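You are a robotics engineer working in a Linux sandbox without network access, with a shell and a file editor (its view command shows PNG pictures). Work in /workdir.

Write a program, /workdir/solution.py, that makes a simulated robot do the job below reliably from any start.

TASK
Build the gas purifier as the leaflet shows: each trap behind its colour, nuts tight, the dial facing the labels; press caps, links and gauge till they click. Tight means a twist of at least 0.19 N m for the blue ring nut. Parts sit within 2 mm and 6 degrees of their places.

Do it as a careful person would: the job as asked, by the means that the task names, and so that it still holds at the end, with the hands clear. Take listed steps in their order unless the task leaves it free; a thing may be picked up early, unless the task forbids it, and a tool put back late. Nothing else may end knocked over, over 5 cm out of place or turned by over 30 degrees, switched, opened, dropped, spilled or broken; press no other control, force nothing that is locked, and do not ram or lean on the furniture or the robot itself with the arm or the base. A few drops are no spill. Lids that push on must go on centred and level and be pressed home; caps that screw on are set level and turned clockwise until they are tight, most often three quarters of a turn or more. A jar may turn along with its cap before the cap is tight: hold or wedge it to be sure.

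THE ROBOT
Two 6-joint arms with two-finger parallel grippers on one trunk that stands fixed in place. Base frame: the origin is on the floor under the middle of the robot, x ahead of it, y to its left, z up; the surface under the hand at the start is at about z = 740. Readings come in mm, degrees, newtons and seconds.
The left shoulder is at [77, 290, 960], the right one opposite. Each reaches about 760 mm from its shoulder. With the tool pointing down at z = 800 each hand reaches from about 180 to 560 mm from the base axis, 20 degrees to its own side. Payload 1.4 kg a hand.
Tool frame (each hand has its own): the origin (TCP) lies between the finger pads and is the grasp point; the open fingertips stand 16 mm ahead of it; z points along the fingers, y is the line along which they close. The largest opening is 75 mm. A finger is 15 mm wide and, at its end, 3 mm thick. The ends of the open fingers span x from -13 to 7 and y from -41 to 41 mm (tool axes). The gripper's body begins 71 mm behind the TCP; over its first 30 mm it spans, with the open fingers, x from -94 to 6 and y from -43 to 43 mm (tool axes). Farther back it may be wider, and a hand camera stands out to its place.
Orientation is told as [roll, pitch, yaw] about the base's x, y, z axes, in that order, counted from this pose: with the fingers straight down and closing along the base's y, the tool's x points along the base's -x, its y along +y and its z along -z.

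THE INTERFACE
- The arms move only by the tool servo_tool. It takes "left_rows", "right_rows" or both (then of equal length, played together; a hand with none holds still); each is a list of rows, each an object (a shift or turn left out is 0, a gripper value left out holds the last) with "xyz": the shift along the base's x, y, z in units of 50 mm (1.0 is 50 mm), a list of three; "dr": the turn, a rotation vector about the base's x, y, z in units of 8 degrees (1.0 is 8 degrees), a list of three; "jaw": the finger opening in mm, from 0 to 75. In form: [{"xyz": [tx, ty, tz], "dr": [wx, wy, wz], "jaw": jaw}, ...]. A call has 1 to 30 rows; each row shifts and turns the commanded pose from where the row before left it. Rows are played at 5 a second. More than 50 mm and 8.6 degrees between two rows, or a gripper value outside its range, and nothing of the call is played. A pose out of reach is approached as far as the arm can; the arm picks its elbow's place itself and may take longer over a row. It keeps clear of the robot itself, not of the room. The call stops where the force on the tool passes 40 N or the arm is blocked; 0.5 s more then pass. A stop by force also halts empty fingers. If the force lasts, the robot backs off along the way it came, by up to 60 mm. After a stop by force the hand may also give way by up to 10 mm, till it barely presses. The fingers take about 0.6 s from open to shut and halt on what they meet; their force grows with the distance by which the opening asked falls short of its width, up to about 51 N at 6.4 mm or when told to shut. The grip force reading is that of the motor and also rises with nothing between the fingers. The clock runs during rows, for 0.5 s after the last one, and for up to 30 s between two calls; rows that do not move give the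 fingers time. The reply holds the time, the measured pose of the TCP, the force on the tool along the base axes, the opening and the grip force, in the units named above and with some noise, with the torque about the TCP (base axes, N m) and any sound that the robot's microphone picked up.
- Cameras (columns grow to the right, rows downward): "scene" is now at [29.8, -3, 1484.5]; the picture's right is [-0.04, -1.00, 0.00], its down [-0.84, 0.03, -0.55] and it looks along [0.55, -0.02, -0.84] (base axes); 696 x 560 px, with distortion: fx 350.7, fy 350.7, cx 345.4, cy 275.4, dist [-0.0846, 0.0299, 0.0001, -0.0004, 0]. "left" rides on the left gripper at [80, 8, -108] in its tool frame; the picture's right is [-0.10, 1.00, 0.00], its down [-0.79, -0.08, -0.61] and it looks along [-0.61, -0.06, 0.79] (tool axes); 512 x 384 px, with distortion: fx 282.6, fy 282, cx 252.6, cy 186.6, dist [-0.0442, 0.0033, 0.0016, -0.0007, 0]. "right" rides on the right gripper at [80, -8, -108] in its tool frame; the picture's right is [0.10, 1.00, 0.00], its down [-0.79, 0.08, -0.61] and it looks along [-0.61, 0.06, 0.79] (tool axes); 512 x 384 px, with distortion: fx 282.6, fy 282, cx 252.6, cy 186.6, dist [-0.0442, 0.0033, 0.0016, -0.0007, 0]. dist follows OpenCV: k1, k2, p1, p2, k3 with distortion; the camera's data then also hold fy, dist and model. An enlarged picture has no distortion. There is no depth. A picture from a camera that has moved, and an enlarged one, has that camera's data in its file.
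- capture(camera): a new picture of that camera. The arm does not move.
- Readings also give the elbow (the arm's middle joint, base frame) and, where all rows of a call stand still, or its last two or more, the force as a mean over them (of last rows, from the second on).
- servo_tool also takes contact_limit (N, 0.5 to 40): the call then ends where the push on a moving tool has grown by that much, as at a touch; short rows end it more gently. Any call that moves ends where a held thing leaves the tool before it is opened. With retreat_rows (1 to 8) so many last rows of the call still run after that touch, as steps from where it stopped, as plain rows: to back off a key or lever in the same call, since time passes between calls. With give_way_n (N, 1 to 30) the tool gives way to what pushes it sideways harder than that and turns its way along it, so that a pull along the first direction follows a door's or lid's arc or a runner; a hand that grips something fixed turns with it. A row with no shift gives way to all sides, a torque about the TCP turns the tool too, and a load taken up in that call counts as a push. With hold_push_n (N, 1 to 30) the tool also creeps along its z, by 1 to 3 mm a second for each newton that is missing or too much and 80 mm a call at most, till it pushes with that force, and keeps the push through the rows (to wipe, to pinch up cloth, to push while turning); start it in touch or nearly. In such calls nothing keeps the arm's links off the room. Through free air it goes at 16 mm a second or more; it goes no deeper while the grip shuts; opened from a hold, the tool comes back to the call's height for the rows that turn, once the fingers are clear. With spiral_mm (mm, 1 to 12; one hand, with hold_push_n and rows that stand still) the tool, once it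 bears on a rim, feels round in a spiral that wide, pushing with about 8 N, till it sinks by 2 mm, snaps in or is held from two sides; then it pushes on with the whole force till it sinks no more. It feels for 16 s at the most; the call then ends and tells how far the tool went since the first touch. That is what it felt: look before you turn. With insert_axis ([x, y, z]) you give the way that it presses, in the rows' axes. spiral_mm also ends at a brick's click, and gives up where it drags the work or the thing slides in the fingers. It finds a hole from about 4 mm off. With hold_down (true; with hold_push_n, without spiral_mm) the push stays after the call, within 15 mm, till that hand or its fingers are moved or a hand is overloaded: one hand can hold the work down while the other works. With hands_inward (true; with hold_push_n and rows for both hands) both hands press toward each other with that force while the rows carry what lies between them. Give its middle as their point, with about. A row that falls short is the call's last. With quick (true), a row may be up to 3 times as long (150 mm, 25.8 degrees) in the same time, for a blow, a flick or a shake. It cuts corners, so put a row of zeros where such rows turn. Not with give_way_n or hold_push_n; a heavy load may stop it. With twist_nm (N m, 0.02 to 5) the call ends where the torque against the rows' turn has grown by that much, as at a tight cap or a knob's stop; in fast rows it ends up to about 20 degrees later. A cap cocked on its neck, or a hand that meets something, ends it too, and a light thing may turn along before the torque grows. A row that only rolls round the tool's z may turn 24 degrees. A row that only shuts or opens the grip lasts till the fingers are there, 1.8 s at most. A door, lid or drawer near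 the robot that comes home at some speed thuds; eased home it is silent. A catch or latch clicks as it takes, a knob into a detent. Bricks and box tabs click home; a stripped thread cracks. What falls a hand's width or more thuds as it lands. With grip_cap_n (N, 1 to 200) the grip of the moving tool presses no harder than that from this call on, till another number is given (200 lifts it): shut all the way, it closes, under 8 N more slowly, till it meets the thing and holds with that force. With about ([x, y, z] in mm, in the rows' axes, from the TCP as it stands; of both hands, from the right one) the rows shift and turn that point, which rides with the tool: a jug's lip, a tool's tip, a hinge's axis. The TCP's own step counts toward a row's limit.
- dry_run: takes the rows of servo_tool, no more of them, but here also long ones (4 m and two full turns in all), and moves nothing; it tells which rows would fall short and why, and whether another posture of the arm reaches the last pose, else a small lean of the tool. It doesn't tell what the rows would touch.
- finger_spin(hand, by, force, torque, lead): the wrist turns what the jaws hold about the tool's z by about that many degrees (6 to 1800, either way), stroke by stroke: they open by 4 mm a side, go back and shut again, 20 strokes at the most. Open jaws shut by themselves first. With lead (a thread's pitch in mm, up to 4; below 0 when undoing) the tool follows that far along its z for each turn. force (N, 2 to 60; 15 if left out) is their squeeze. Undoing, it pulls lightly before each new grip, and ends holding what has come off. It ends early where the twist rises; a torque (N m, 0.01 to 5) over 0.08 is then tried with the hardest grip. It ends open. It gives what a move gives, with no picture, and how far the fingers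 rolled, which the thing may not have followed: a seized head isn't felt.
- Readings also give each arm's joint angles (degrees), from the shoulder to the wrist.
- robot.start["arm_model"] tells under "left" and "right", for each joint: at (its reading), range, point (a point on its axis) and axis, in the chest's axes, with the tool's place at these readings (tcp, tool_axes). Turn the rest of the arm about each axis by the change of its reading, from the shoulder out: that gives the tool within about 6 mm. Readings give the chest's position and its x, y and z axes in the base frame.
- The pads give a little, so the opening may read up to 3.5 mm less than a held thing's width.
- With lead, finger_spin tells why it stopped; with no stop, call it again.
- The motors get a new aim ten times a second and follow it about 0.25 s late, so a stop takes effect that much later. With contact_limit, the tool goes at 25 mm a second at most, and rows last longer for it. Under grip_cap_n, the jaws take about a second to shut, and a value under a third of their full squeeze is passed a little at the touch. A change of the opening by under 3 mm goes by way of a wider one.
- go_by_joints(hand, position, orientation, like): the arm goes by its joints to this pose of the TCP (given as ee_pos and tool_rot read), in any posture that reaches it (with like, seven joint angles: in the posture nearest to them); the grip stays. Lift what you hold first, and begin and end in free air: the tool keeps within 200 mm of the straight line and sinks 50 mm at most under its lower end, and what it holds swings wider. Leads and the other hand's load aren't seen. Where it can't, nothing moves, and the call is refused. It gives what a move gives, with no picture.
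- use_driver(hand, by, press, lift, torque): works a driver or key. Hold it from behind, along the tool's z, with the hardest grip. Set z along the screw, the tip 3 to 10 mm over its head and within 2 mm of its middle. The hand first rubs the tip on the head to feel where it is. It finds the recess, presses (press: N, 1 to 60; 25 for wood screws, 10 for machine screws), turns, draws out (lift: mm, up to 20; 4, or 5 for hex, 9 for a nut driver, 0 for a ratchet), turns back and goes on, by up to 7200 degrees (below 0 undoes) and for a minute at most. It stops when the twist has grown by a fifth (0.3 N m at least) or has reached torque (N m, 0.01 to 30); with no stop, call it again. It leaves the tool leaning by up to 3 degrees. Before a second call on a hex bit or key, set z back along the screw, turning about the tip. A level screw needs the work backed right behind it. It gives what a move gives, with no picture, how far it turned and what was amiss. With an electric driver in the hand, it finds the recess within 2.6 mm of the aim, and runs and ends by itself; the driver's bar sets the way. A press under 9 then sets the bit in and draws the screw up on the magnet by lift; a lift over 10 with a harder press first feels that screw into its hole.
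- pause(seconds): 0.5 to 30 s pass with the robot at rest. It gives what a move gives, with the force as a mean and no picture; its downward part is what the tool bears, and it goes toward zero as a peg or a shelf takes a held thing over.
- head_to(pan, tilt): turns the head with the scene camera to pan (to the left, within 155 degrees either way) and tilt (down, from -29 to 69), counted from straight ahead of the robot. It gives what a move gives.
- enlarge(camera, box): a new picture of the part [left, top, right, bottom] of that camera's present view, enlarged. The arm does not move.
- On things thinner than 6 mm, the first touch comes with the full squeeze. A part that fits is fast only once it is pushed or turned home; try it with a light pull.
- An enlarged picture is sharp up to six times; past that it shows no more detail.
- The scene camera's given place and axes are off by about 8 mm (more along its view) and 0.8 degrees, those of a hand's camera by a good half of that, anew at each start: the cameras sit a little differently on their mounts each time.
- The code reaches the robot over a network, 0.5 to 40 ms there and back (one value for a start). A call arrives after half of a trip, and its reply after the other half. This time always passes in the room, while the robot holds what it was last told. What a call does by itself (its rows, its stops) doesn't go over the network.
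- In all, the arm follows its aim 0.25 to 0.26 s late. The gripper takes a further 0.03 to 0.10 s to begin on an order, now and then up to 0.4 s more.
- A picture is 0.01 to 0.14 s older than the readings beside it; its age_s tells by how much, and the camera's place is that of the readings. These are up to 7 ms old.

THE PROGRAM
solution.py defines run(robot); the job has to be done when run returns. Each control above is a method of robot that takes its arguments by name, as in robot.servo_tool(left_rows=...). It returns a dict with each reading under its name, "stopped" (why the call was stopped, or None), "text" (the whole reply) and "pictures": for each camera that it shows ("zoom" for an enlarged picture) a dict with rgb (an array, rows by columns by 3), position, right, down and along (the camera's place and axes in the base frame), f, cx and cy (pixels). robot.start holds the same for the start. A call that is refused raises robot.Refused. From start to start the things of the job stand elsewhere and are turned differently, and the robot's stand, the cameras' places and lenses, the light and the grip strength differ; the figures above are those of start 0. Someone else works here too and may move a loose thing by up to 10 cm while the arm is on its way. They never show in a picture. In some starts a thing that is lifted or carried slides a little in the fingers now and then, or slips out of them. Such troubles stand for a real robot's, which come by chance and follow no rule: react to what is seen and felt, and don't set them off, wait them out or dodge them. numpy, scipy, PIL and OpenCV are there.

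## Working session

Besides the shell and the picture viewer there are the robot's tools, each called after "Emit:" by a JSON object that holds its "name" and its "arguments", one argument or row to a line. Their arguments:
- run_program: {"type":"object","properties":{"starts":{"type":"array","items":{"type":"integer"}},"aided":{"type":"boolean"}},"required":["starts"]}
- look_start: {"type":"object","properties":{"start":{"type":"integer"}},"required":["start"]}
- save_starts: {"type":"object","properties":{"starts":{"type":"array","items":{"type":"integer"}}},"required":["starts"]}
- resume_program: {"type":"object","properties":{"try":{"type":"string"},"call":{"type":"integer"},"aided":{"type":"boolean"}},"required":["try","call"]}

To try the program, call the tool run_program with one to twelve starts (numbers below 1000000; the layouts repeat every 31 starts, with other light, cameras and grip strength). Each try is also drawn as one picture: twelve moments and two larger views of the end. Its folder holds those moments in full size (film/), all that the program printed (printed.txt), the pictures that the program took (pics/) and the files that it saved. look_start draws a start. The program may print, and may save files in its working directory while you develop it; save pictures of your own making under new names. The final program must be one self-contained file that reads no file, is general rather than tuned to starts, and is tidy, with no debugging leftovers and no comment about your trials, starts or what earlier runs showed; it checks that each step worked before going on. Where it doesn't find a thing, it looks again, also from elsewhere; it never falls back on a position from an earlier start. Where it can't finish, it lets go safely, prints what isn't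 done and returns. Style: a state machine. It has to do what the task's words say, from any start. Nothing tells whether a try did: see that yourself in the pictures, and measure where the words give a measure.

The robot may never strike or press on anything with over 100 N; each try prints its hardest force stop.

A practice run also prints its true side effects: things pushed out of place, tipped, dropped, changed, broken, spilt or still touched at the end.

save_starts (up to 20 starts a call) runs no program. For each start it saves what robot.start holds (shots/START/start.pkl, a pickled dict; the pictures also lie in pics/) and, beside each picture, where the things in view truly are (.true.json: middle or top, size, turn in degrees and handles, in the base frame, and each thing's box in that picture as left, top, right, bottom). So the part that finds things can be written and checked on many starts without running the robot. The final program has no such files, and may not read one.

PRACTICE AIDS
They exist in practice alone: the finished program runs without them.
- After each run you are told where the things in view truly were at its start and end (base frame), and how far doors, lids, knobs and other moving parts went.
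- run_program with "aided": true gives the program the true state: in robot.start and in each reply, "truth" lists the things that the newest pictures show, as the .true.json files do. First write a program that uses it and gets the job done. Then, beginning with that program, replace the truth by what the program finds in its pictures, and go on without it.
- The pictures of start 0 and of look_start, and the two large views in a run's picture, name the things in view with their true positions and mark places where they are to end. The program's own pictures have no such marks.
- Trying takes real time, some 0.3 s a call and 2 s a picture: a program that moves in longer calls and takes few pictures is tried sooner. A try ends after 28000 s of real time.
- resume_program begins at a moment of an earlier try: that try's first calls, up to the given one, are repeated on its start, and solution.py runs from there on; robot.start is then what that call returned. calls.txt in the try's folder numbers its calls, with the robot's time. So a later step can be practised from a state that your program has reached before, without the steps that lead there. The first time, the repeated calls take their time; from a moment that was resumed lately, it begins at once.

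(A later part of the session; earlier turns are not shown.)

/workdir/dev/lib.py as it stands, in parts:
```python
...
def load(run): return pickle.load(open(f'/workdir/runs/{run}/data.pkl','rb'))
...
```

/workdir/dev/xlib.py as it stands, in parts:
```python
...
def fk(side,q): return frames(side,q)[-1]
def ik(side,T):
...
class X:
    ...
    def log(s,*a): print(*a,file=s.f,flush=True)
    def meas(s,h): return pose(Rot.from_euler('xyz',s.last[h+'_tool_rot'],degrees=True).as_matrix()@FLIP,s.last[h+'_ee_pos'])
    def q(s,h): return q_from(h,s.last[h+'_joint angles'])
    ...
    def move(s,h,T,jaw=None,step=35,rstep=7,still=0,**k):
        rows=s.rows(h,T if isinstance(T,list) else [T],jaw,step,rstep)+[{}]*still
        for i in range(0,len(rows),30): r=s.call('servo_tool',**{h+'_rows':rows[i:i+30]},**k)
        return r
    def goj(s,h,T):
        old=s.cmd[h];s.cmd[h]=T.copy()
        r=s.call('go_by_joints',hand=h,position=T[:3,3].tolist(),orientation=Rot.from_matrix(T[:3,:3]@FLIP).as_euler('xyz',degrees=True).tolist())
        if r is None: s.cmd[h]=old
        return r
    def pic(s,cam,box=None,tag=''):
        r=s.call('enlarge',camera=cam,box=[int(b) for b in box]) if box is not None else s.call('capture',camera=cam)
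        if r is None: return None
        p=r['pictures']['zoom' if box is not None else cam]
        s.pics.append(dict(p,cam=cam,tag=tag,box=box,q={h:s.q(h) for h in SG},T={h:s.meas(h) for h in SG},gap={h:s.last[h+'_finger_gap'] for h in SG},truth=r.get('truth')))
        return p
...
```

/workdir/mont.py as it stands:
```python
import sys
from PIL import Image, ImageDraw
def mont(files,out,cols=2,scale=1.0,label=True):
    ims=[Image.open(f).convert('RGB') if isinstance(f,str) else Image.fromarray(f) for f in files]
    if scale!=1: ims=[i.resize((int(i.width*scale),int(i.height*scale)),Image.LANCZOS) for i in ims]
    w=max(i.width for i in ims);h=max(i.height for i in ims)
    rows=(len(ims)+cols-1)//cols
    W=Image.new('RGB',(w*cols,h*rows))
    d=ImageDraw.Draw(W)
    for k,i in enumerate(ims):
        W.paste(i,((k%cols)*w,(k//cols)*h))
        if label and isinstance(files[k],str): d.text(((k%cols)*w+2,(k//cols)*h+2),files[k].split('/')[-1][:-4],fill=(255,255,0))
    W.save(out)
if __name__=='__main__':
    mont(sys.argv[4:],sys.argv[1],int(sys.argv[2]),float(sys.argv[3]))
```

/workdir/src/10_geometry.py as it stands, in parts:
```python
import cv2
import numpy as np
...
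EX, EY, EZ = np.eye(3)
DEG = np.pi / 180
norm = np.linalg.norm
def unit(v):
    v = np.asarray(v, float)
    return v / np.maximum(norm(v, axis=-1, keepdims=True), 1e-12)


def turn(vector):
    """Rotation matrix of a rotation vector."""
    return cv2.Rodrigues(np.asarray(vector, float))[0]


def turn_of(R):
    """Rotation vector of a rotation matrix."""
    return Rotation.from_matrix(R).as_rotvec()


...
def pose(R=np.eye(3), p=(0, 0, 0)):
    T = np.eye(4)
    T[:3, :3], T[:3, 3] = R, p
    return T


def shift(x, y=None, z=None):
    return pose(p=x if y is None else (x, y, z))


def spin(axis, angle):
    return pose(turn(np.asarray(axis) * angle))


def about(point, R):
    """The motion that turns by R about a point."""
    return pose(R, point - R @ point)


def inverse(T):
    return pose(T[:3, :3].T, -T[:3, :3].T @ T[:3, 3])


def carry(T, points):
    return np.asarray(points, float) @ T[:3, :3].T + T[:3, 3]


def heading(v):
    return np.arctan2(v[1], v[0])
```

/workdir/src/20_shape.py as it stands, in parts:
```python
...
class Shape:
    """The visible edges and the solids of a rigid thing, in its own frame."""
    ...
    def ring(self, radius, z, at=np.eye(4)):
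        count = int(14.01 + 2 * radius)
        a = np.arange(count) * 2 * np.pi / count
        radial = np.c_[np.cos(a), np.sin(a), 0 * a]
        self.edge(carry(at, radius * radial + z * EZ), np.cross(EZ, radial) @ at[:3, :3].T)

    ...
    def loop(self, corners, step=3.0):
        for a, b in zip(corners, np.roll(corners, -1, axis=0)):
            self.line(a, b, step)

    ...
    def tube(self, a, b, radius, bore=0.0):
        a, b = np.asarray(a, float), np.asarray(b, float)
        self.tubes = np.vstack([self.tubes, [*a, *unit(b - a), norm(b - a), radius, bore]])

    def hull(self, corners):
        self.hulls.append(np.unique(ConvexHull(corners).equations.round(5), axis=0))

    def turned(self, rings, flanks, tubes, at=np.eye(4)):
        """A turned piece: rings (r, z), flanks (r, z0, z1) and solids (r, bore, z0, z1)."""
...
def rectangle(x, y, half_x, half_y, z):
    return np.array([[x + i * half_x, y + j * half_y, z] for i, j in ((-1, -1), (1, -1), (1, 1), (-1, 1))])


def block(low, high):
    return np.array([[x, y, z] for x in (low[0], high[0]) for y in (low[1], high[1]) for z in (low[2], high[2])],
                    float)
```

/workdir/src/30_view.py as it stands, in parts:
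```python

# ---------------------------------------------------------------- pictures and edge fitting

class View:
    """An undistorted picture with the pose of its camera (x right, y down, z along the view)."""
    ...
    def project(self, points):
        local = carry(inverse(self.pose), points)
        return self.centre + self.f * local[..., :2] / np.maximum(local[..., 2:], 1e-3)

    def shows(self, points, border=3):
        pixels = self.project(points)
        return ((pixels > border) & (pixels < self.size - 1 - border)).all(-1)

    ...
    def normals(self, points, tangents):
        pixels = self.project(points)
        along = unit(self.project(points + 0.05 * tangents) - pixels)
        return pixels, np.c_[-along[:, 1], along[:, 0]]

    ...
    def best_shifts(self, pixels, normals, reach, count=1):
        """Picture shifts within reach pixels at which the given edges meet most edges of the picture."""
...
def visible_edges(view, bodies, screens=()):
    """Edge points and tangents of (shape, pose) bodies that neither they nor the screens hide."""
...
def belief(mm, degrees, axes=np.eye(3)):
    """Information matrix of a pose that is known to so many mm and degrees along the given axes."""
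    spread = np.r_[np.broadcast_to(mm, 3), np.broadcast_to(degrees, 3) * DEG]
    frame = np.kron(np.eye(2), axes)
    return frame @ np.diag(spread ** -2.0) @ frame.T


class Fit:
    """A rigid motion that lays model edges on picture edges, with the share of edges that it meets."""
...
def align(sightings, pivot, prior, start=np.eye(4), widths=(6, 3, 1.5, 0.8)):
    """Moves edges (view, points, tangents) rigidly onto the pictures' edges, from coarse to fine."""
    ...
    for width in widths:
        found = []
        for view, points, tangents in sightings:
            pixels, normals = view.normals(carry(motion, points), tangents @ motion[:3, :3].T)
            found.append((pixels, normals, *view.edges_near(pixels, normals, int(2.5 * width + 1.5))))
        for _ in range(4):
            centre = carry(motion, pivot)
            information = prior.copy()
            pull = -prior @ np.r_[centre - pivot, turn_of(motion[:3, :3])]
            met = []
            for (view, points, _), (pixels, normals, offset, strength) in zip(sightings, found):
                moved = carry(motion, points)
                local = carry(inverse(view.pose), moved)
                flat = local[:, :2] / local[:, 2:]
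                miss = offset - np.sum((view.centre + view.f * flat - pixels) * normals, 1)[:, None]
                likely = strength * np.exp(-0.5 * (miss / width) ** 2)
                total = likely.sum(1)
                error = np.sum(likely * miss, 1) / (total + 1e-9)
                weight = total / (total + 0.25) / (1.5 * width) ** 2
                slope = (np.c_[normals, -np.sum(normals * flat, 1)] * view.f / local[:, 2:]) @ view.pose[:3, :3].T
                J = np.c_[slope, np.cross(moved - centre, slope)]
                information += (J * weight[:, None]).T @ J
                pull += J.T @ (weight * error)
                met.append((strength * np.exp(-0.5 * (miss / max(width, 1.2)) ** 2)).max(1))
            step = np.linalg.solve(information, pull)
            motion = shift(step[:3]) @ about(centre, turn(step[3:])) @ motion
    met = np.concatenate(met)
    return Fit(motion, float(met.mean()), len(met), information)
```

View /workdir/pics/a.png

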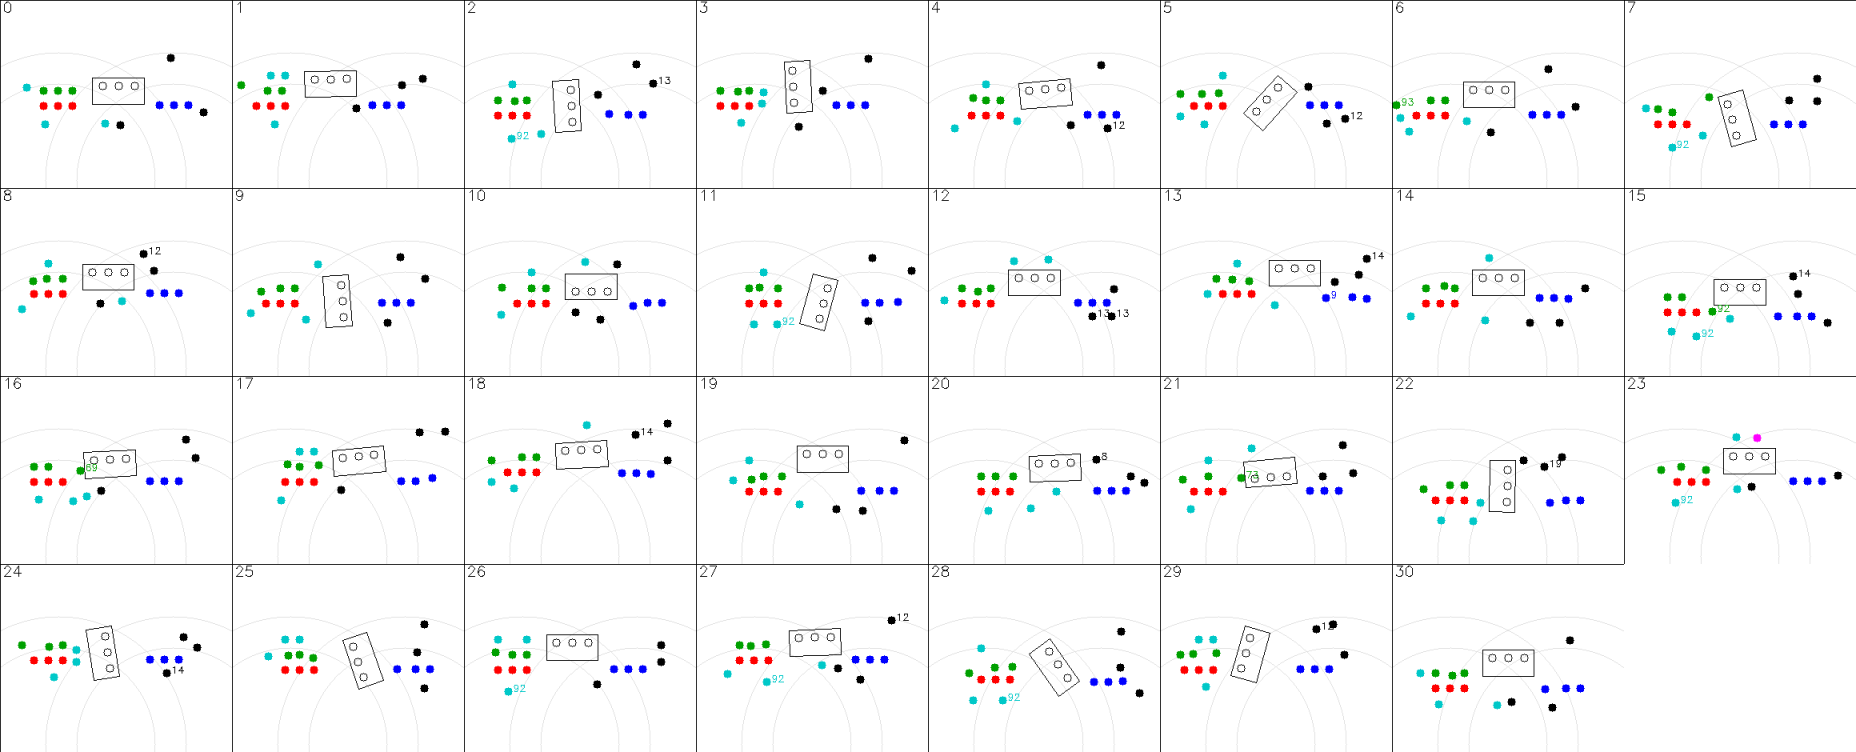

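```bash
cd /workdir && cat >> src/30_view.py <<'EOF'

def pixel_rates(view, points, directions, pivot):
    """How fast points move along picture directions under a small shift and turn about the pivot."""
    local = carry(inverse(view.pose), points)
    flat = local[:, :2] / local[:, 2:]
    slope = (np.c_[directions, -np.sum(directions * flat, 1)] * view.f / local[:, 2:]) @ view.pose[:3, :3].T
    return np.c_[slope, np.cross(points - pivot, slope)]


def seek(sightings, pivot, prior, count=3):
    """Like align, but tries every likely place that the prior allows in the first picture."""
    sightings = [s for s in sightings if len(s[1]) > 5]
    if not sightings:
        return Fit(np.eye(4), 0.0, 0, prior)
    view, points, tangents = sightings[0]
    spread = np.linalg.inv(prior)
    middle = pixel_rates(view, np.tile(points.mean(0), (2, 1)), np.eye(2), pivot)
    wander = middle @ spread @ middle.T
    gain = spread @ middle.T @ np.linalg.inv(wander + np.eye(2))
    reach = min(2.8 * np.sqrt(np.linalg.eigvalsh(wander)[-1]), 110)
    root = np.linalg.cholesky(spread - gain @ middle @ spread + 1e-12 * np.eye(6))
    rates = pixel_rates(view, points, view.normals(points, tangents)[1], pivot)
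    _, sizes, ways = np.linalg.svd(rates @ root / np.sqrt(len(points)), full_matrices=False)
    fits = []
    for k in (0,) if sizes[0] < 3 else (0, -1.3, 1.3) if sizes[0] < 8 else (0, -0.9, 0.9, -1.8, 1.8):
        step = k * root @ ways[0]
        start = screw(step, pivot)
        shifts = np.zeros((1, 2)) if reach < 7 else view.best_shifts(
            *view.normals(carry(start, points), tangents @ start[:3, :3].T), reach, count)
        fits += [align(sightings, pivot, prior, screw(step + gain @ s, pivot), (4, 2, 1.2)) for s in shifts]

    def merit(fit):
        step = screw_of(fit.motion, pivot)
        return fit.score - 0.003 * step @ prior @ step

    return align(sightings, pivot, prior, max(fits, key=merit).motion, (1.2, 0.8))

EOF
python3 - <<'EOF'
import re
p='/workdir/src/30_view.py';s=open(p).read()
old=s[s.index("                local = carry(inverse(view.pose), moved)\n"):s.index("                likely = strength")]
s=s.replace(old,"                miss = offset - np.sum((view.project(moved) - pixels) * normals, 1)[:, None]\n")
old=s[s.index("                slope = (np.c_[normals"):s.index("                information += ")]
s=s.replace(old,"                J = pixel_rates(view, moved, normals, centre)\n")
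s=s.replace("pull = -prior @ np.r_[centre - pivot, turn_of(motion[:3, :3])]","pull = -prior @ screw_of(motion, pivot)")
s=s.replace("""            step = np.linalg.solve(information, pull)
            motion = shift(step[:3]) @ about(centre, turn(step[3:])) @ motion""","""            motion = screw(np.linalg.solve(information, pull), centre) @ motion""")
open(p,'w').write(s)
p='/workdir/src/10_geometry.py';s=open(p).read()
s=s.replace('''def inverse(T):''','''def screw(step, pivot):
    """The motion that turns by step[3:] about the pivot and shifts it by step[:3]."""
    return shift(step[:3]) @ about(pivot, turn(step[3:]))


def screw_of(motion, pivot):
    return np.r_[carry(motion, pivot) - pivot, turn_of(motion[:3, :3])]


def inverse(T):''')
s=s.replace('''def heading(v):''','''def carry_all(poses, points):
    """The points under each of a stack of poses."""
    return points @ np.swapaxes(poses[..., :3, :3], -1, -2) + poses[..., None, :3, 3]


def heading(v):''')
open(p,'w').write(s)
EOF
cat > src/40_kinematics.py <<'EOF'

# ---------------------------------------------------------------- the arms' kinematics and the hand's form

TABLE = 740.0
UPPER_ARM, FOREARM, CRANK = 264.0, np.hypot(245, 60), np.arctan2(245, 60)
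WRIST, HAND, HAND_OFFSET = 74.0, 166.3, 44.0
LOWEST = np.radians([-130, -85, -68, -88, -88, -118])
HIGHEST = np.radians([130, 115, 84, 88, 88, 118])
STIFFNESS = 1000.0 * np.array([80, 80, 80, 10, 10, 10])
FINGERS_DOWN = np.diag([-1.0, 1, -1])
TIP, PALM, WIDEST = 16.3, -62.5, 75.0


def chain(sign, q):
    """Axes of the six joints, points on them and the tool's pose, for one or many sets of angles."""
    a = np.moveaxis(np.asarray(q, float), -1, 0)[..., None]
    out, side = np.cos(a[0]) * EX + np.sin(a[0]) * EY, np.cos(a[0]) * EY - np.sin(a[0]) * EX

    def leaning(angle):
        return np.sin(angle) * out + np.cos(angle) * EZ

    root = np.array([60, 300 * sign, 960]) + 0 * out
    shoulder = root + 20 * out
    elbow = shoulder + UPPER_ARM * leaning(a[1])
    wrist = elbow + FOREARM * leaning(a[1] + a[2] + CRANK)
    up, ahead = leaning(a[1] + a[2] + a[3]), leaning(a[1] + a[2] + a[3] + np.pi / 2)
    knuckle = wrist + WRIST * ahead
    z, across = np.cos(a[4]) * ahead + np.sin(a[4]) * side, np.cos(a[4]) * side - np.sin(a[4]) * ahead
    x, y = np.sin(a[5]) * across - np.cos(a[5]) * up, np.cos(a[5]) * across + np.sin(a[5]) * up
    T = np.zeros(out.shape[:-1] + (4, 4))
    T[..., :3, :], T[..., 3, 3] = np.stack([x, y, z, knuckle + HAND * z + HAND_OFFSET * x], -1), 1
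    return (np.stack([EZ + 0 * out, side, side, side, up, z], -2),
            np.stack([root, shoulder, elbow, wrist, knuckle, knuckle], -2), T)


def fold(out, up):
    """Shoulder and elbow angles that bring the wrist so far out and up, or as near as they can."""
    bend = np.arccos(np.clip((out ** 2 + up ** 2 - UPPER_ARM ** 2 - FOREARM ** 2) / (2 * UPPER_ARM * FOREARM), -1, 1))
    return np.arctan2(out, up) - np.arctan2(FOREARM * np.sin(bend), UPPER_ARM + FOREARM * np.cos(bend)), bend - CRANK


def solve(sign, T):
    """Joint angles for one or many tool poses; a pose out of reach gets angles beyond the limits."""
    x, y, z, tcp = np.moveaxis(T[..., :3, :], (-1, -2), (0, 1))
    knuckle = tcp - HAND * z - HAND_OFFSET * x
    dx, dy, dz = knuckle[0] - 60, knuckle[1] - 300 * sign, knuckle[2] - 960
    base = np.arctan2(dy, dx)
    x_side, y_side, z_side = (np.cos(base) * v[1] - np.sin(base) * v[0] for v in (x, y, z))
    pitch = np.arctan2(-z[2], np.cos(base) * z[0] + np.sin(base) * z[1])
    shoulder, elbow = fold(np.hypot(dx, dy) - 20 - WRIST * np.cos(pitch), dz + WRIST * np.sin(pitch))
    return np.stack([base, shoulder, elbow, pitch - shoulder - elbow, np.arcsin(np.clip(z_side, -1, 1)),
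                     np.arctan2(x_side, y_side)], -1)


def leeway(q):
    """The angle by which the joints stay within their limits."""
    return np.minimum(q - LOWEST, HIGHEST - q).min(-1)


def raised(q, height, inward=0.0):
    """Joint angles with the wrist higher up and drawn in, and the hand turned as little as can be."""
    out = UPPER_ARM * np.sin(q[1]) + FOREARM * np.sin(q[1] + q[2] + CRANK) - inward
    up = UPPER_ARM * np.cos(q[1]) + FOREARM * np.cos(q[1] + q[2] + CRANK) + height
    shoulder, elbow = fold(np.clip(out, 130, np.sqrt(max(512 ** 2 - up ** 2, 130 ** 2))), up)
    wrist = np.clip(q[1] + q[2] + q[3] - shoulder - elbow, LOWEST[3] + 2 * DEG, HIGHEST[3] - 2 * DEG)
    return np.array([q[0], shoulder, elbow, wrist, q[4], q[5]])


def leaning_hand(azimuth, pitch, roll=0.0):
    """The tool's axes when it points down, leaning by pitch toward the azimuth."""
    return spin(EZ, azimuth) @ spin(EY, -pitch) @ spin(EZ, roll) @ pose(FINGERS_DOWN)


FINGER_SECTIONS = np.array([(TIP, -5, 3), (12, -8, 3.7), (6, -13, 4.8), (-2, -19, 6.2), (-11, -24, 8), (-23, -32, 13),
                            (-35, -40, 18), (-48, -51, 24), (PALM, -60, 26)])
CAMERA_BOX = carry(shift(85, 0, -114) @ spin(EY, -37.7 * DEG), block((-21, -22, -12), (21, 22, 12)))


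def finger_shape(side):
    """A finger whose pad lies in the tool's plane y = 0."""
    shape = Shape()
    mirror = np.array([1, side, 1])
    for a, b, step in (((7, 2.86, 15.5), (7, 7.67, -10.85), 1.5), ((7, 7.67, -10.85), (7, 22.9, -47), 1.5),
                       ((-5.7, 0.1, 15), (-18.1, 0.1, 0), 1.5), ((-18.1, 0.1, 0), (-34.6, 0.1, -27), 1.5),
                       ((6, 0.3, TIP), (-1, 0.3, TIP), 0.7), ((7, 0.9, TIP), (7, 2.1, TIP), 0.2)):
        shape.line(mirror * a, mirror * b, step)
    if side > 0:
        shape.line((7, 6, -60.3), (7, 23, -60.3), 1.5)
    for sections in (FINGER_SECTIONS[[0, 3, 4]], FINGER_SECTIONS[[4, 7, 8]]):
        shape.hull(mirror * [(x, y, z) for z, back, thick in sections for x in (back, 7) for y in (0, thick)])
    return shape


def body_shape():
    shape = Shape()
    shape.hull(block((-94, -48, -100), (7, 48, -60)))
    shape.hull(CAMERA_BOX)
    shape.tube((-44, 0, -100), (-44, 0, -200), 36)
    shape.tube((85, 0, -130), (-20, 0, -125), 20)
    return shape


def hand_balls():
    """Balls that outline the hand: x, y, z, radius, and the side of the finger that carries each."""
    balls = [(x, side * y, z, 0, side) for side in (-1, 1) for z, back, thick in FINGER_SECTIONS
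             for x in np.linspace(back, 7, 3 if z > -10 else 4) for y in (0, thick)]
    balls += [(x, y, PALM, 0, 0) for x in (7, -12, -30, -50, -70) for y in np.linspace(-45, 45, 7)]
    balls += [(-80, y, -70, 14, 0) for y in (-30, 0, 30)]
    balls += [(x, y, -88, 20, 0) for x in (-12, -44, -74) for y in (-26, 26)]
    balls += [(-44, 0, z, 38, 0) for z in (-115, -145, -175)]
    balls += [(x, 0, -130, 20, 0) for x in (10, 40, 70)]
    balls += [(*(a + b) / 2, 2, 0) for i, a in enumerate(CAMERA_BOX) for b in CAMERA_BOX[i:] if norm(a - b) < 52]
    return np.unique(np.round(balls, 2), axis=0)


FINGERS = {side: finger_shape(side) for side in (-1, 1)}
BODY = body_shape()
HAND_BALLS = hand_balls()


def hand_outline(gap):
    """The hand's balls (x, y, z, radius) at an opening."""
    return HAND_BALLS[:, :4] + np.outer(HAND_BALLS[:, 4], (0, gap / 2, 0, 0))

EOF
cat > src/45_arm.py <<'EOF'

# ---------------------------------------------------------------- moving an arm

class Setback(Exception):
    """A step did not work; the state machine looks again and goes on from what it finds."""


class Link:
    """The line to the robot: keeps the newest readings and the sounds heard."""

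    def __init__(self, robot):
        self.robot, self.readings, self.sounds = robot, dict(robot.start), []

    def call(self, name, **arguments):
        try:
            reply = getattr(self.robot, name)(**arguments)
        except self.robot.Refused as refusal:
            raise Setback(f"{name} was refused: {refusal}") from None
        self.readings.update(reply)
        self.sounds += [sound for sound in ("click", "thud", "crack") if sound in reply["text"]]
        return reply

    def zoom(self, camera, wide, points, most):
        """An enlarged picture that shows the points; wide tells where they lie in the camera's full view."""
        lens = self.robot.start["pictures"][camera]
        size = np.array(lens["rgb"].shape[1::-1])
        local = carry(inverse(wide), points)
        flat = np.clip(local[:, :2] / np.maximum(local[:, 2:], 1), -1.3, 1.3)
        r2 = np.sum(flat ** 2, 1, keepdims=True)
        pixels = (lens["cx"], lens["cy"]) + lens["f"] * flat * (1 + lens["dist"][0] * r2 + lens["dist"][1] * r2 ** 2)
        half = size / 2 * np.clip((np.ptp(pixels, axis=0) / size).max(), 1 / most, 1)
        middle = np.clip((pixels.min(0) + pixels.max(0)) / 2, half, size - half)
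        box = np.round(np.r_[middle - half, middle + half]).astype(int).tolist()
        return View(self.call("enlarge", camera=camera, box=box)["pictures"]["zoom"])


class Arm:
    """An arm with a running estimate of where its hand and camera truly are, and of its joints' friction."""

    def __init__(self, link, side):
        self.link, self.side, self.sign = link, side, 1 if side == "left" else -1
        self.base, self.offsets = np.eye(4), np.zeros(6)
        self.mount = inverse(self.read_pose) @ View(link.robot.start["pictures"][side]).given
        self.doubt = np.diag(np.r_[12, 12, 4, np.radians([0.2, 0.2, 1, 1.2, 1.2, 1.2, 3, 3, 3]),
                                   6, 6, 6, np.radians([0.5, 0.5, 0.5])] ** 2)
        self.friction = np.radians([0.25, 0.7, 0.45, 0.35, 0.3, 0.3])
        self.sliding = np.zeros(6)
        self.fixed_at = self.q
        self.aim, self.jaw = None, WIDEST
        self.home = np.radians([62 * self.sign, -12, 0, 80, 0, 0])

    def reading(self, name):
        return np.array(self.link.readings[f"{self.side}_{name}"], float)

    @property
    def read_pose(self):
        R = Rotation.from_euler("xyz", self.reading("tool_rot"), degrees=True).as_matrix()
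        return pose(R @ FINGERS_DOWN, self.reading("ee_pos"))

    @property
    def q(self):
        return solve(self.sign, self.read_pose)

    @property
    def gap(self):
        return float(self.reading("finger_gap"))

    @property
    def tool(self):
        return self.tool_at(self.q)

    @property
    def root(self):
        return carry(self.base, (60, 300 * self.sign, 960))

    def tool_at(self, q):
        return self.base @ chain(self.sign, q + self.offsets)[2]

    def joints_for(self, T):
        return solve(self.sign, inverse(self.base) @ T) - self.offsets

    def jacobian(self, q, point):
        axes, points, _ = chain(self.sign, q + self.offsets)
        axes, points = axes @ self.base[:3, :3].T, carry(self.base, points)
        return np.c_[np.cross(axes, point - points), axes].T

    def balls(self, q, gap, held=np.zeros((0, 4))):
        """Balls (x, y, z, radius) round the hand, what it holds and the forearm, for many joint angles."""
        _, points, T = chain(self.sign, q + self.offsets)
        hand = np.vstack([hand_outline(gap), held])
        shares = np.array([[0, 0.5, 0.5], [0, 1, 0], [0.2, 0.8, 0], [0.4, 0.6, 0], [0.7, 0.3, 0]])
        centres = carry(self.base, np.concatenate([carry_all(T, hand[:, :3]), shares @ points[..., 2:5, :]], -2))
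        radii = np.broadcast_to(np.r_[hand[:, 3], 42, 42, 45, 50, 50][:, None], centres.shape[:-1] + (1,))
        return np.concatenate([centres, radii], -1)

    def screens(self, whole=True):
        """The solids of the hand, and of the whole arm, as they may hide things from a camera."""
        T = self.tool
        bodies = [(FINGERS[side], T @ shift(0, side * self.gap / 2, 0)) for side in FINGERS]
        limbs = Shape()
        if not whole:
            limbs.hulls = BODY.hulls[:1]
            return bodies + [(limbs, T)]
        points = chain(self.sign, self.q + self.offsets)[1]
        for a, b in zip(points[1:4], points[2:5]):
            limbs.tube(a - 30 * unit(b - a), b + 30 * unit(b - a), 45)
        return bodies + [(BODY, T), (limbs, self.base)]

    # ---- seeing

    def look(self, points=None, most=3.0):
        """A picture of the hand's camera: its full view, or enlarged round the given points."""
        camera = self.tool @ self.mount
        if points is None:
            points, most = carry(camera, [EZ]), 1
        view = self.link.zoom(self.side, camera, points, most)
        view.pose, view.screens = camera, self.screens(whole=False)
        return view

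    def absorb(self, rates, view, points, tangents, least):
        """Fits edges of known place and corrects the estimate; rates tells how it moves the camera."""
        expected = rates @ self.doubt @ rates.T + np.linalg.inv(belief(0.1, 0.03))
        prior = np.linalg.inv(expected)
        fit = seek([(view, points, tangents)], view.eye, prior)
        if fit.score < least or fit.count < 60:
            return False
        gain = self.doubt @ rates.T @ prior
        self.doubt = self.doubt - gain @ (expected - np.linalg.inv(fit.information)) @ gain.T
        return gain, inverse(fit.motion) @ view.pose

    def correct(self, step):
        self.base = screw(step[:6], self.root) @ self.base
        self.offsets = self.offsets + step[6:12]
        self.mount = screw(step[12:], self.mount[:3, 3]) @ self.mount

    def find_fingers(self):
        """Learns how the camera sits on the hand from where it sees the fingers."""
        view = self.look()
        view.pose = self.mount
        points = np.vstack([FINGERS[side].points + side * self.gap / 2 * EY for side in FINGERS])
        tangents = np.vstack([finger.tangents for finger in FINGERS.values()])
        seen = view.shows(points)
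        found = self.absorb(np.eye(18)[12:], view, points[seen], tangents[seen], 0.4)
        if found:
            self.correct(found[0] @ screw_of(found[1] @ inverse(self.mount), view.eye))
        return bool(found)

    def fix(self, landmarks, others=(), least=0.33):
        """Learns where the hand truly is from a picture of landmarks; returns that picture or None."""
        q, view = self.q, self.look()
        drift = np.r_[0.7, 0.7, 0.7, np.radians([0, 0, 0, 0.04, 0.04, 0.04, 0.17, 0.17, 0.17]), np.zeros(6)]
        self.doubt = self.doubt + np.diag(drift ** 2) * np.clip(norm(q - self.fixed_at) / (40 * DEG), 0.15, 1)
        self.fixed_at = q
        rates = np.c_[np.eye(6), self.jacobian(q, view.eye), np.kron(np.eye(2), self.tool[:3, :3])]
        rates[:3, 3:6] = np.cross(np.eye(3), view.eye - self.root).T
        found = self.absorb(rates, view, *visible_edges(view, landmarks, others), least)
        if not found:
            return None
        for _ in range(3):
            self.correct(found[0] @ screw_of(found[1] @ inverse(view.pose), view.eye))
            view.pose = self.tool @ self.mount
        view.screens = self.screens(whole=False)
        return view

    # ---- moving

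    def take_aim(self):
        """Sets the commanded pose to where the hand is, so that it is known again."""
        self.aim = self.read_pose
        self.link.call("go_by_joints", hand=self.side, position=self.reading("ee_pos").tolist(),
                       orientation=self.reading("tool_rot").tolist())

    def play(self, commands, jaw=None, rest=0):
        """Sends joint commands as rows, then sets the opening and waits so many rows."""
        rows = []
        for T in chain(self.sign, np.clip(commands, LOWEST - 3 * DEG, HIGHEST))[2] if len(commands) else ():
            step = screw_of(T @ inverse(self.aim), self.aim[:3, 3]) / np.repeat([50, 8 * DEG], 3)
            count = int(max(norm(step[:3]), norm(step[3:])) / 0.98) + 1
            rows += [{"xyz": (step[:3] / count).tolist(), "dr": (step[3:] / count).tolist()}] * count
            self.aim = T
        if jaw is not None:
            self.jaw = float(np.clip(jaw, 0, WIDEST))
            rows.append({"jaw": self.jaw})
        rows += [{}] * rest
        for first in range(0, len(rows), 30):
            reply = self.link.call("servo_tool", **{f"{self.side}_rows": rows[first:first + 30]})
            if reply["stopped"] or "out of reach" in reply["text"]:
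                self.aim = None
                raise Setback(reply["stopped"] or "a pose was out of reach")

    def follow(self, path, loads=None, free=True, jaw=None, rest=0):
        """Moves through joint angles, one set a row, leading each joint by its friction and its load."""
        if self.aim is None:
            self.take_aim()
        begin = previous = self.q
        lag = solve(self.sign, self.aim) - begin
        grip = np.where(self.sliding * lag > 0, np.minimum(np.abs(lag), 2 * self.friction), self.friction)
        lead = np.clip(lag, -grip, grip)
        strain, commands = lag - lead, []
        for i, q in enumerate(path):
            near = np.exp(-np.abs(q - begin) / (3 * DEG)) * (self.sliding * (lead + 20 * (q - previous)) > 0)
            bound = self.friction + near * (grip - self.friction)
            lead = np.clip(lead + 20 * (q - previous), -bound, bound)
            share = min((i + 1) / min(len(path), 4), 1)
            commands.append(q + lead + (1 - share) * strain + share * (0 if loads is None else loads[i]))
            previous = q
        self.play(np.array(commands), jaw, rest)
        moved = free & (np.abs(lead) > 0.99 * bound) & (np.abs(self.q - begin) > 0.06 * DEG)
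        self.sliding = np.where(moved, np.sign(lead), self.sliding * free * (np.abs(lead - lag) < 0.02 * DEG))
        felt = np.clip((solve(self.sign, self.aim) - self.q) * np.sign(lead), 0.05 * DEG, 1.5 * DEG)
        self.friction = self.friction + 0.12 * moved * (felt - self.friction)

    def line(self, T, speed, begin=None):
        """Joint angles along the straight way to a tool pose, at about so many mm a row."""
        begin = self.tool if begin is None else begin
        step = screw_of(T @ inverse(begin), begin[:3, 3])
        count = int(max(norm(step[:3]), 250 * norm(step[3:])) / speed) + 1
        shares = np.arange(1, count + 1) / count
        if speed > 8:
            shares = np.r_[shares[:-1], 1 - 0.3 / count, 1]
        return self.joints_for(np.array([screw(share * step, begin[:3, 3]) @ begin for share in shares]))

    def glide(self, T, speed=15.0, **how):
        """Moves the tool straight to a pose."""
        path = self.line(T, speed)
        if leeway(path).min() < min(leeway(self.q), 0) - 1.5 * DEG:
            raise Setback("the straight way is out of reach")
        self.follow(path, **how)

    def sweep(self, corners, pace=1.0):
        """Moves through joint angles at travelling speed, easing in and out."""
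        corners = np.vstack([self.q, corners])
        fine = np.vstack([np.linspace(a, b, 12, endpoint=False) for a, b in zip(corners, corners[1:])] + [corners[-1]])
        T = self.tool_at(fine)
        rows = np.maximum(norm(np.diff(T[:, :3, 3], axis=0), axis=1) / 46,
                          norm(np.diff(T[:, :3, :3], axis=0), axis=(1, 2)) / np.sqrt(2) / (7.2 * DEG)) / pace
        along = np.r_[0, np.cumsum(rows + 1e-9)]
        count = int(along[-1] + 3)
        speed = np.minimum(np.minimum(np.arange(count) + 0.7, np.arange(count)[::-1] + 0.5) / 2, 1)
        stations = np.cumsum(speed) / speed.sum() * along[-1]
        self.follow(np.array([np.interp(stations, along, joint) for joint in fine.T]).T)

    def settle(self, T, point, mm, degrees=1.0, tries=4):
        """Nudges as few joints as will do until the tool is at a pose, as judged at a point near it."""
        scale = np.r_[np.broadcast_to(mm, 3), np.broadcast_to(degrees, 3) * DEG]
        for _ in range(tries):
            q = self.q
            error = screw_of(T @ inverse(self.tool), point) / scale
            if np.abs(error).max() < 1:
                return True
            J = self.jacobian(q, point) / scale[:, None]
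            options = []
            for chosen in itertools.product((False, True), repeat=6):
                chosen, step = np.array(chosen), np.zeros(6)
                step[chosen] = np.linalg.lstsq(J[:, chosen], error, rcond=0.02)[0]
                noise = 0.04 * DEG + 0.1 * np.abs(step) + 0.2 * self.friction * (self.sliding * step <= 0)
                options.append((np.sum((error - J @ step) ** 2) + np.sum((J * noise * chosen) ** 2), step))
            self.follow([q + min(options[1:], key=lambda option: option[0])[1]])
        return False

    def loads(self, path, force, point, twist=0.0):
        """Joint leads that make a point in the tool's frame push with a force and twist about the vertical."""
        wrench = np.r_[force, 0, 0, 1000 * twist]
        return [self.jacobian(q, carry(self.tool_at(q), point)).T @ wrench / STIFFNESS for q in path]

    def open(self, gap):
        self.play((), gap)

    def relax(self):
        """Takes all push and twist off the hand where it stands."""
        self.follow([self.q] * 3, free=False)

EOF
sed -i 's/^import cv2$/import itertools\n\nimport cv2/' src/10_geometry.py
cat > dev/e6.py <<'EOF'

import pickle
np.set_printoptions(precision=2,suppress=True,linewidth=200)
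_f=open('log.txt','w')
def log(*a): print(*a,file=_f,flush=True)
def plate_shape():
    S=Shape();S.loop(rectangle(0,0,134.4,67.7,21.8),8);S.hull(block((-134.4,-67.7,0),(134.4,67.7,21.8)))
    for x in (-84,0,84):
        S.turned([(21,36),(19.5,36),(21.6,21.8),(18.5,27.7),(3,40)],[(21.6,22,36),(4.1,28,38)],[(21.2,18.7,27,34),(21.2,19.9,27,36),(21.3,0,22,27.7),(4.1,0,27.7,39)],shift(x,26,0))
        S.loop(rectangle(x,-56,31.8,7,21.8),4)
    for x in (-108,-59,-25,25,59): S.turned([(7,33),(4.2,33),(7,21.8)],[(7,22,33)],[(7,0,22,33)],shift(x,-30,0))
    S.turned([(13,46)],[],[(13.5,0,34,46),(9,0,22,34)],shift(108,-30,0))
    for c in rectangle(0,0,125.2,58.1,0): S.ring(3,21.8,shift(c))
    return S
def run(robot):
    link=Link(robot);arms=[Arm(link,s) for s in('left','right')];S=plate_shape();keep=[]
    def truth(n='plate'):
        t=[t for t in link.readings['truth'] if n in t['name']][0];return pose(turn(EZ*t['yaw']*DEG),t['centre'][:2]+[740])
    P=truth();rng=np.random.default_rng(0)
    def go(a,T): q=a.joints_for(T);a.sweep([raised(a.q,max(0,940-a.tool[2,3])),raised(q,max(0,940-T[2,3])),q])
    def eye(a,p,az,el,d):
        az=heading(p-a.root)+az*DEG;el*=DEG;R=leaning_hand(az,np.pi/2-el-20*DEG)
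        return shift(p-d*np.array([np.cos(el)*np.cos(az),np.cos(el)*np.sin(az),-np.sin(el)])-carry(R,a.mount[:3,3]))@R
    def save(tag,v): v._tensor=None;keep.append((tag,v.__dict__|{'screens':[]}))
    for a in arms:
        a.sweep([a.home]);m=a.mount
        for g in (75,25,50): a.open(g);log('fingers',a.find_fingers(),a.gap,screw_of(a.mount@inverse(m),m[:3,3])/[1,1,1,DEG,DEG,DEG])
        a.open(75)
    for a in arms:
        for az,el in((0,70),(-40,60),(40,80)):
            go(a,eye(a,P[:3,3],az,el,300));T=a.tool;v=a.fix([(S,P)]);log('fix',v is not None,screw_of(a.tool@inverse(T),T[:3,3])/[1,1,1,DEG,DEG,DEG],a.offsets/DEG)
        for k in range(8):
            p=carry(P,[rng.uniform(-20,84),26,62]);T=shift(p)@leaning_hand(heading(p-a.root)+rng.uniform(-.3,.3),[0,.3][k%2] if a.sign>0 else [.1,.6][k%2])
            if a.sign>0: T=shift(0,0,30)@T
            go(a,shift(0,0,30)@T);a.glide(T,10);e0=a.tool[:3,3]-T[:3,3];U=a.tool;v=a.fix([(S,P)]);save('plate',v)
            f=a.tool[:3,3]-U[:3,3];es=[]
            for i in range(4):
                if a.settle(T,T[:3,3],(.25,.25,1),1,1): break
                es.append(a.tool[:3,3]-T[:3,3])
            log('glide',e0,'fix',f,'settle',*es)
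        log('friction',a.friction/DEG)
        a.open(0);p=carry(P,[42,5,22]);T=shift(p+(TIP+8)*EZ)@leaning_hand(heading(P[:3,1])+(np.pi if a.sign<0 else 0),0)
        go(a,shift(0,0,40)@T);a.glide(T,10);a.fix([(S,P)])
        for k in range(7):
            a.glide(shift(0,0,-4-1.5*k)@T,5,free=False,rest=2);log('touch',round(a.tool[2,3]-TIP-762,2),a.reading('mean force'))
        a.glide(shift(0,0,60)@T);a.open(75)
        if a.sign<0:
            for name,p in(('link',[371,-82,760]),('gauge',[345,-290,775]),('nut',[407,-179,757]),('cap',[299,-208,747]),('holders',[570,-255,755])):
                p=np.array(p,float)
                for az,el in ((0,85),(-45,55),(45,55),(0,35),(-80,40),(80,40)):
                    T=eye(a,p,az,el,230)
                    if leeway(a.joints_for(T))<.05 or T[2,3]<800: continue
                    go(a,T);save(name,a.look(p+block(-np.ones(3),np.ones(3))*(70 if name=='holders' else 40 if name=='gauge' else 24),4))
        else:
            T=shift(318,221,812)@leaning_hand(0,0);go(a,shift(0,0,60)@T);a.glide(T);a.open(0);a.glide(shift(0,0,60)@T);T=shift(270,400,812)@leaning_hand(0,0);go(a,shift(0,0,30)@T);a.glide(T,8);a.open(75);a.glide(shift(0,0,60)@T)
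        a.sweep([raised(a.q,100),a.home])
    pickle.dump(keep,open('data.pkl','wb'))
    a=arms[0];s=carry(P,[0,26,22]);T=shift(s+(TIP+1.5)*EZ)@leaning_hand(-80*DEG,0)@shift(3,0,0)
    go(a,shift(0,0,40)@T);a.fix([(S,P)]);a.glide(T,8);a.settle(T,s,.7);a.open(0);T=a.tool
    for k in range(16):
        a.glide(about(s,turn(EZ*(k+1)*3*DEG))@T,8,free=False,rest=2)
        log('twist',screw_of(a.tool@inverse(T),s)/[1,1,1,DEG,DEG,DEG],a.reading('mean force'),a.reading('moment'),a.gap,truth()[:2,3],heading(truth()[:,0])/DEG)
    a.relax();a.open(75);a.glide(shift(0,0,50)@a.tool)
EOF
cat src/[1-4]*.py dev/e6.py > solution.py; cd dev; python3 -c "
from lib import *
import xlib
q=np.random.uniform(-1,1,(5,6));T=chain(1,q)[2];print(abs(T[0]-xlib.fk('left',q[0])).max(),abs(solve(1,T)-q).max(1),len(HAND_BALLS));print(chain(1,np.radians([62,-12,0,80,0,0]))[2])"
```

```text
3.410605131648481e-13 [0. 0. 0. 0. 0.] 202
[[  -0.44   -0.88    0.18  173.38]
 [  -0.82    0.47    0.33  513.24]
 [  -0.37    0.     -0.93 1088.57]
 [   0.      0.      0.      1.  ]]
```

Emit:
{"name": "run_program", "arguments": {
  "starts": [9],
  "aided": true
}}

```text
start 9: the program crashed; ended at 285 s after 205 calls; force stops 0; side effects: none; picture: runs/011_start9/film.png
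truly, at the start (base frame, mm): purifier plate middle [413.0, 55.0, 763.0], turned -176.0 degrees; seal disc middle [403.0, 431.0, 757.0], turned -90.0 degrees; orange moisture trap middle [483.0, 279.0, 793.0], turned -90.0 degrees; clear guard sleeve middle [352.0, 511.0, 785.0], turned -5.0 degrees; seal disc middle [403.0, 355.0, 757.0], turned -90.0 degrees; green oxygen trap middle [464.0, 456.0, 793.0], turned -141.0 degrees; clear guard sleeve middle [609.0, 157.0, 785.0], turned 85.0 degrees; seal disc middle [403.0, 279.0, 757.0], turned -90.0 degrees; black hydrocarbon trap middle [483.0, 355.0, 793.0], turned -90.0 degrees; clear guard sleeve middle [318.0, 221.0, 785.0], turned -161.0 degrees; blue ring nut middle [407.0, -179.0, 757.0], turned -90.0 degrees; sleeve cap middle [645.0, -274.0, 747.0], turned 135.0 degrees; blue ring nut middle [407.0, -255.0, 757.0], turned -90.0 degrees; sleeve cap middle [299.0, -208.0, 747.0], turned -115.0 degrees; blue ring nut middle [407.0, -331.0, 757.0], turned -90.0 degrees; sleeve cap middle [530.0, -404.0, 747.0], turned -38.0 degrees
truly, at the end (base frame, mm): purifier plate middle [413.0, 55.0, 763.0], turned -176.0 degrees; seal disc middle [403.0, 431.0, 757.0], turned -90.0 degrees; orange moisture trap middle [483.0, 279.0, 793.0], turned -90.0 degrees; clear guard sleeve middle [352.0, 511.0, 785.0], turned -5.0 degrees; seal disc middle [403.0, 355.0, 757.0], turned -90.0 degrees; green oxygen trap middle [464.0, 456.0, 793.0], turned -141.0 degrees; clear guard sleeve middle [609.0, 157.0, 785.0], turned 85.0 degrees; seal disc middle [403.0, 279.0, 757.0], turned -90.0 degrees; black hydrocarbon trap middle [483.0, 355.0, 793.0], turned -90.0 degrees; clear guard sleeve middle [271.0, 401.0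, 785.0], turned -163.0 degrees; blue ring nut middle [407.0, -179.0, 757.0], turned -90.0 degrees; sleeve cap middle [645.0, -274.0, 747.0], turned 135.0 degrees; blue ring nut middle [407.0, -255.0, 757.0], turned -90.0 degrees; sleeve cap middle [299.0, -208.0, 747.0], turned -115.0 degrees; blue ring nut middle [407.0, -331.0, 757.0], turned -90.0 degrees; sleeve cap middle [530.0, -404.0, 747.0], turned -38.0 degrees
Traceback (most recent call last):
  File "solution.py", line 831, in run
    go(a,T);save(name,a.look(p+block(-np.ones(3),np.ones(3))*(70 if name=='holders' else 40 if name=='gauge' else 24),4))
    ~~^^^^^
  File "solution.py", line 798, in go
    def go(a,T): q=a.joints_for(T);a.sweep([raised(a.q,max(0,940-a.tool[2,3])),raised(q,max(0,940-T[2,3])),q])
                                   ~~~~~~~^^^^^^^^^^^^^^^^^^^^^^^^^^^^^^^^^^^^^^^^^^^^^^^^^^^^^^^^^^^^^^^^^^^^
  File "solution.py", line 747, in sweep
    self.follow(np.array([np.interp(stations, along, joint) for joint in fine.T]).T)
    ~~~~~~~~~~~^^^^^^^^^^^^^^^^^^^^^^^^^^^^^^^^^^^^^^^^^^^^^^^^^^^^^^^^^^^^^^^^^^^^^
  File "solution.py", line 713, in follow
    self.play(np.array(commands), jaw, rest)
    ~~~~~~~~~^^^^^^^^^^^^^^^^^^^^^^^^^^^^^^^
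  File "solution.py", line 695, in play
    raise Setback(reply["stopped"] or "a pose was out of reach")
<run_path>.Setback: a pose was out of reach
```

```bash
cd /workdir && cat $(ls -d runs/* | tail -1)/log.txt | sed 's/  */ /g;s/\[ /[/g;s/ \]/]/g'
```

```text
fingers True 75.2 [6.75 2.4 5.16 0.02 0.03 0.29]
fingers True 25.2 [6.87 2.14 5.36 -0.03 -0.03 0.17]
fingers True 50.2 [6.72 2.29 5.57 0.01 -0.01 0.24]
fingers True 75.0 [5.12 -1.64 -7.5 -0.21 -0.06 -0.19]
fingers True 25.1 [4.98 -2.18 -7.47 -0.35 0. -0.39]
fingers True 49.9 [4.83 -2.37 -7.37 -0.4 0.02 -0.45]
fix True [2.92 5.72 1.2 2.5 2.06 0.23] [0.16 0.24 0.12 2.77 0.81 0.02]
fix True [-1. -0.01 0.94 -0.04 -0.14 -0.19] [0.5 0.45 0.25 2.38 0.71 0.8]
fix False [0. 0. 0. 0. 0. 0.] [0.5 0.45 0.25 2.38 0.71 0.8]
glide [0.75 0.98 0.22] fix [0.76 0.23 -0.54] settle [0.51 -0.27 -2.37] [0.1 0.02 -2.45] [0.1 0.02 -2.45] [0.11 -0.08 -2.46]
glide [0.14 1.04 -1.47] fix [-1.2 -0.22 -0.27] settle [-0.15 0.43 -1.68] [-0.36 0.23 -2.1] [-0.18 0.52 -2.19] [0.75 -0.55 -2.76]
glide [0.09 1.14 0.48] fix [1.2 0.71 0.12] settle [-0.01 0.64 -0.93] [0.52 -0.93 -1.81] [-0.22 0.73 -1.91] [-0.61 0.71 -0.73]
glide [-0.9 0.03 -0.71] fix [-0.57 0.11 -0.41] settle [0.48 1.24 -2.23] [-0.13 0.54 -2.83] [0.39 -0.15 -2.68] [0.36 -0.06 -2.88]
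glide [0.5 -0.23 0.87] fix [0.64 0.61 0.5] settle [-0.5 0.26 -0.6] [-0.3 0.17 -0.62] [-0.5 0.26 -1.] [-1.09 0.28 -2.55]
glide [-1.07 -0.19 -0.27] fix [1. 1.26 -0.51] settle [-0.67 0.66 -1.37] [0.73 -0.13 -1.26] [0.34 -0.84 -1.68] [-0.37 0.08 -2.52]
glide [0.14 0.2 -0.38] fix [-1.41 -1.72 -0.19] settle [-1.01 0.78 -2.62] [0.58 1.49 -2.03] [1.29 -0.99 -0.03] [-0.52 0.3 -0.64]
glide [0.03 -0.24 -0.04] fix [-0.23 0.16 0.42] settle
friction [0.14 0.79 0.25 0.22 0.5 0.28]
touch 3.57 [0.09 0.1 0.22]
touch 2.69 [-0.01 0. 0.17]
touch 1.17 [-0.21 0.52 0.42]
touch -0.0 [-0.28 0.39 3.17]
touch 0.2 [0.14 -0.57 4.24]
touch -0.6 [-1.02 0.37 4.05]
touch -0.49 [-0.46 0.4 5.01]
fix True [-1.82 6.47 4.5 1.75 -2.42 1.06] [0.33 -0.46 -0.37 -2.09 -0.5 -0.55]
fix True [-0.84 -1.72 -2.89 -0.47 0.59 0.07] [-0.1 -1.08 0.56 -1.74 -0.27 -1.32]
fix True [-1.24 -0.26 -0.78 0.04 -0.16 -0.18] [0.22 -0.78 0.23 -1.77 -0.39 -0.6]
glide [-1.38 1.17 -2.34] fix [1.61 -0.97 1.69] settle
glide [-0.96 -1.08 -0.9] fix [-2.81 0.79 0.07] settle [-1.08 -1.59 -1.43] [-0.59 -1.1 -2.19] [0.28 -0.32 -1.52] [0.65 1.07 -1.19]
glide [-1.44 0.49 1.39] fix [0.02 -3.55 -2.38] settle [-0.2 -0.96 -0.9] [1.79 1.37 0.95] [-0.61 -0.25 -1.54] [-0.7 -0.86 -1.16]
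glide [-0.29 0.8 1.01] fix [0.93 0.39 1.6] settle [-0.64 -0.52 -1.24] [-0.35 -0.22 -1.12] [-0.35 -0.22 -1.12] [-0.33 -0.12 -1.75]
glide [0.42 0.39 2.84] fix [-0.69 2.33 -0.29] settle [-0.07 0.09 -0.03]
glide [-0.12 -0.54 0.96] fix [-0.54 -1.18 0.03] settle [-1.36 -1.75 -1.21] [0.11 0.12 -0.7]
glide [0.34 0.88 2.32] fix [0.36 1.17 0.03] settle [0.3 0.52 -1.33] [-0.2 -0.49 -2.17] [-0.3 -0.3 -2.35] [-0.3 -0.4 -2.77]
glide [0.58 0.05 1.48] fix [-0.37 -0.45 -0.36] settle [-0.08 -0.81 -0.7] [-0.79 -0.72 -1.52] [-0.89 -0.71 -1.92] [0.2 -0.14 -2.37]
friction [0.19 0.8 0.31 0.49 0.29 0.27]
touch 1.48 [-0.55 -0.87 0.03]
touch 1.92 [0.53 0.84 -0.28]
touch 1.56 [0.6 1.46 1.03]
touch 1.04 [0.14 0.74 3.34]
touch 0.99 [0.92 2.02 4.77]
touch 0.75 [-2.22 -2. 2.35]
touch 0.75 [-0.21 0.56 4.49]
```

```bash
cd /workdir/dev && cat >> lib.py <<'EOF'
def plot(panels,out='/workdir/pics/a.png',cols=3,w=420,h=260):
    ims=[]
    for title,series in panels:
        im=np.full((h,w,3),255,np.uint8);A=np.vstack([np.c_[x,y] for x,y in series]);lo,hi=A.min(0),A.max(0)+1e-9
        for k,(x,y) in enumerate(series):
            p=((np.c_[x,y]-lo)/(hi-lo)*[w-20,-(h-40)]+[10,h-10]).astype(int);c=[(220,0,0),(0,0,220),(0,150,0),(0,0,0),(200,120,0),(160,0,160)][k%6]
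            cv2.polylines(im,[p],False,c,1,cv2.LINE_AA)
            for a in p: cv2.circle(im,tuple(map(int,a)),1,c,-1)
        cv2.putText(im,f'{title} x {lo[0]:.2f}..{hi[0]:.2f} y {lo[1]:.2f}..{hi[1]:.2f}',(4,14),0,.42,(0,0,0));im[0]=im[:,0]=0;ims.append(im)
    mont(ims,out,cols)
EOF
cat > t2.py <<'EOF'
from lib import *
import xlib
pan=[[f'J{j+1}',[]] for j in range(6)]
for run in('007_start1','007_start4'):
    rec,_=load(run);on=None
    for r in rec:
        if r[0]=='mark':
            if on:
                C,Q=np.degrees(C),np.degrees(Q)
                for j in range(6): pan[j][1].append((C[:,j]-C[0,j],C[:,j]-Q[:,j]))
            on=r[2] if r[1]=='steps' else None;C=[];Q=[]
        elif on:
            C.append(xlib.ik(on,r[3][on]));Q.append(xlib.ik(on,pose(Rotation.from_euler('xyz',r[2][on+'_tool_rot'],degrees=True).as_matrix()@FINGERS_DOWN,r[2][on+'_ee_pos'])))
plot(pan)
EOF
python3 t2.py; tail -3 ../runs/011_start9/calls.txt | cut -c1-400
```

```text
203 281.9 s servo_tool
204 281.9 s enlarge
205 285.4 s servo_tool
```

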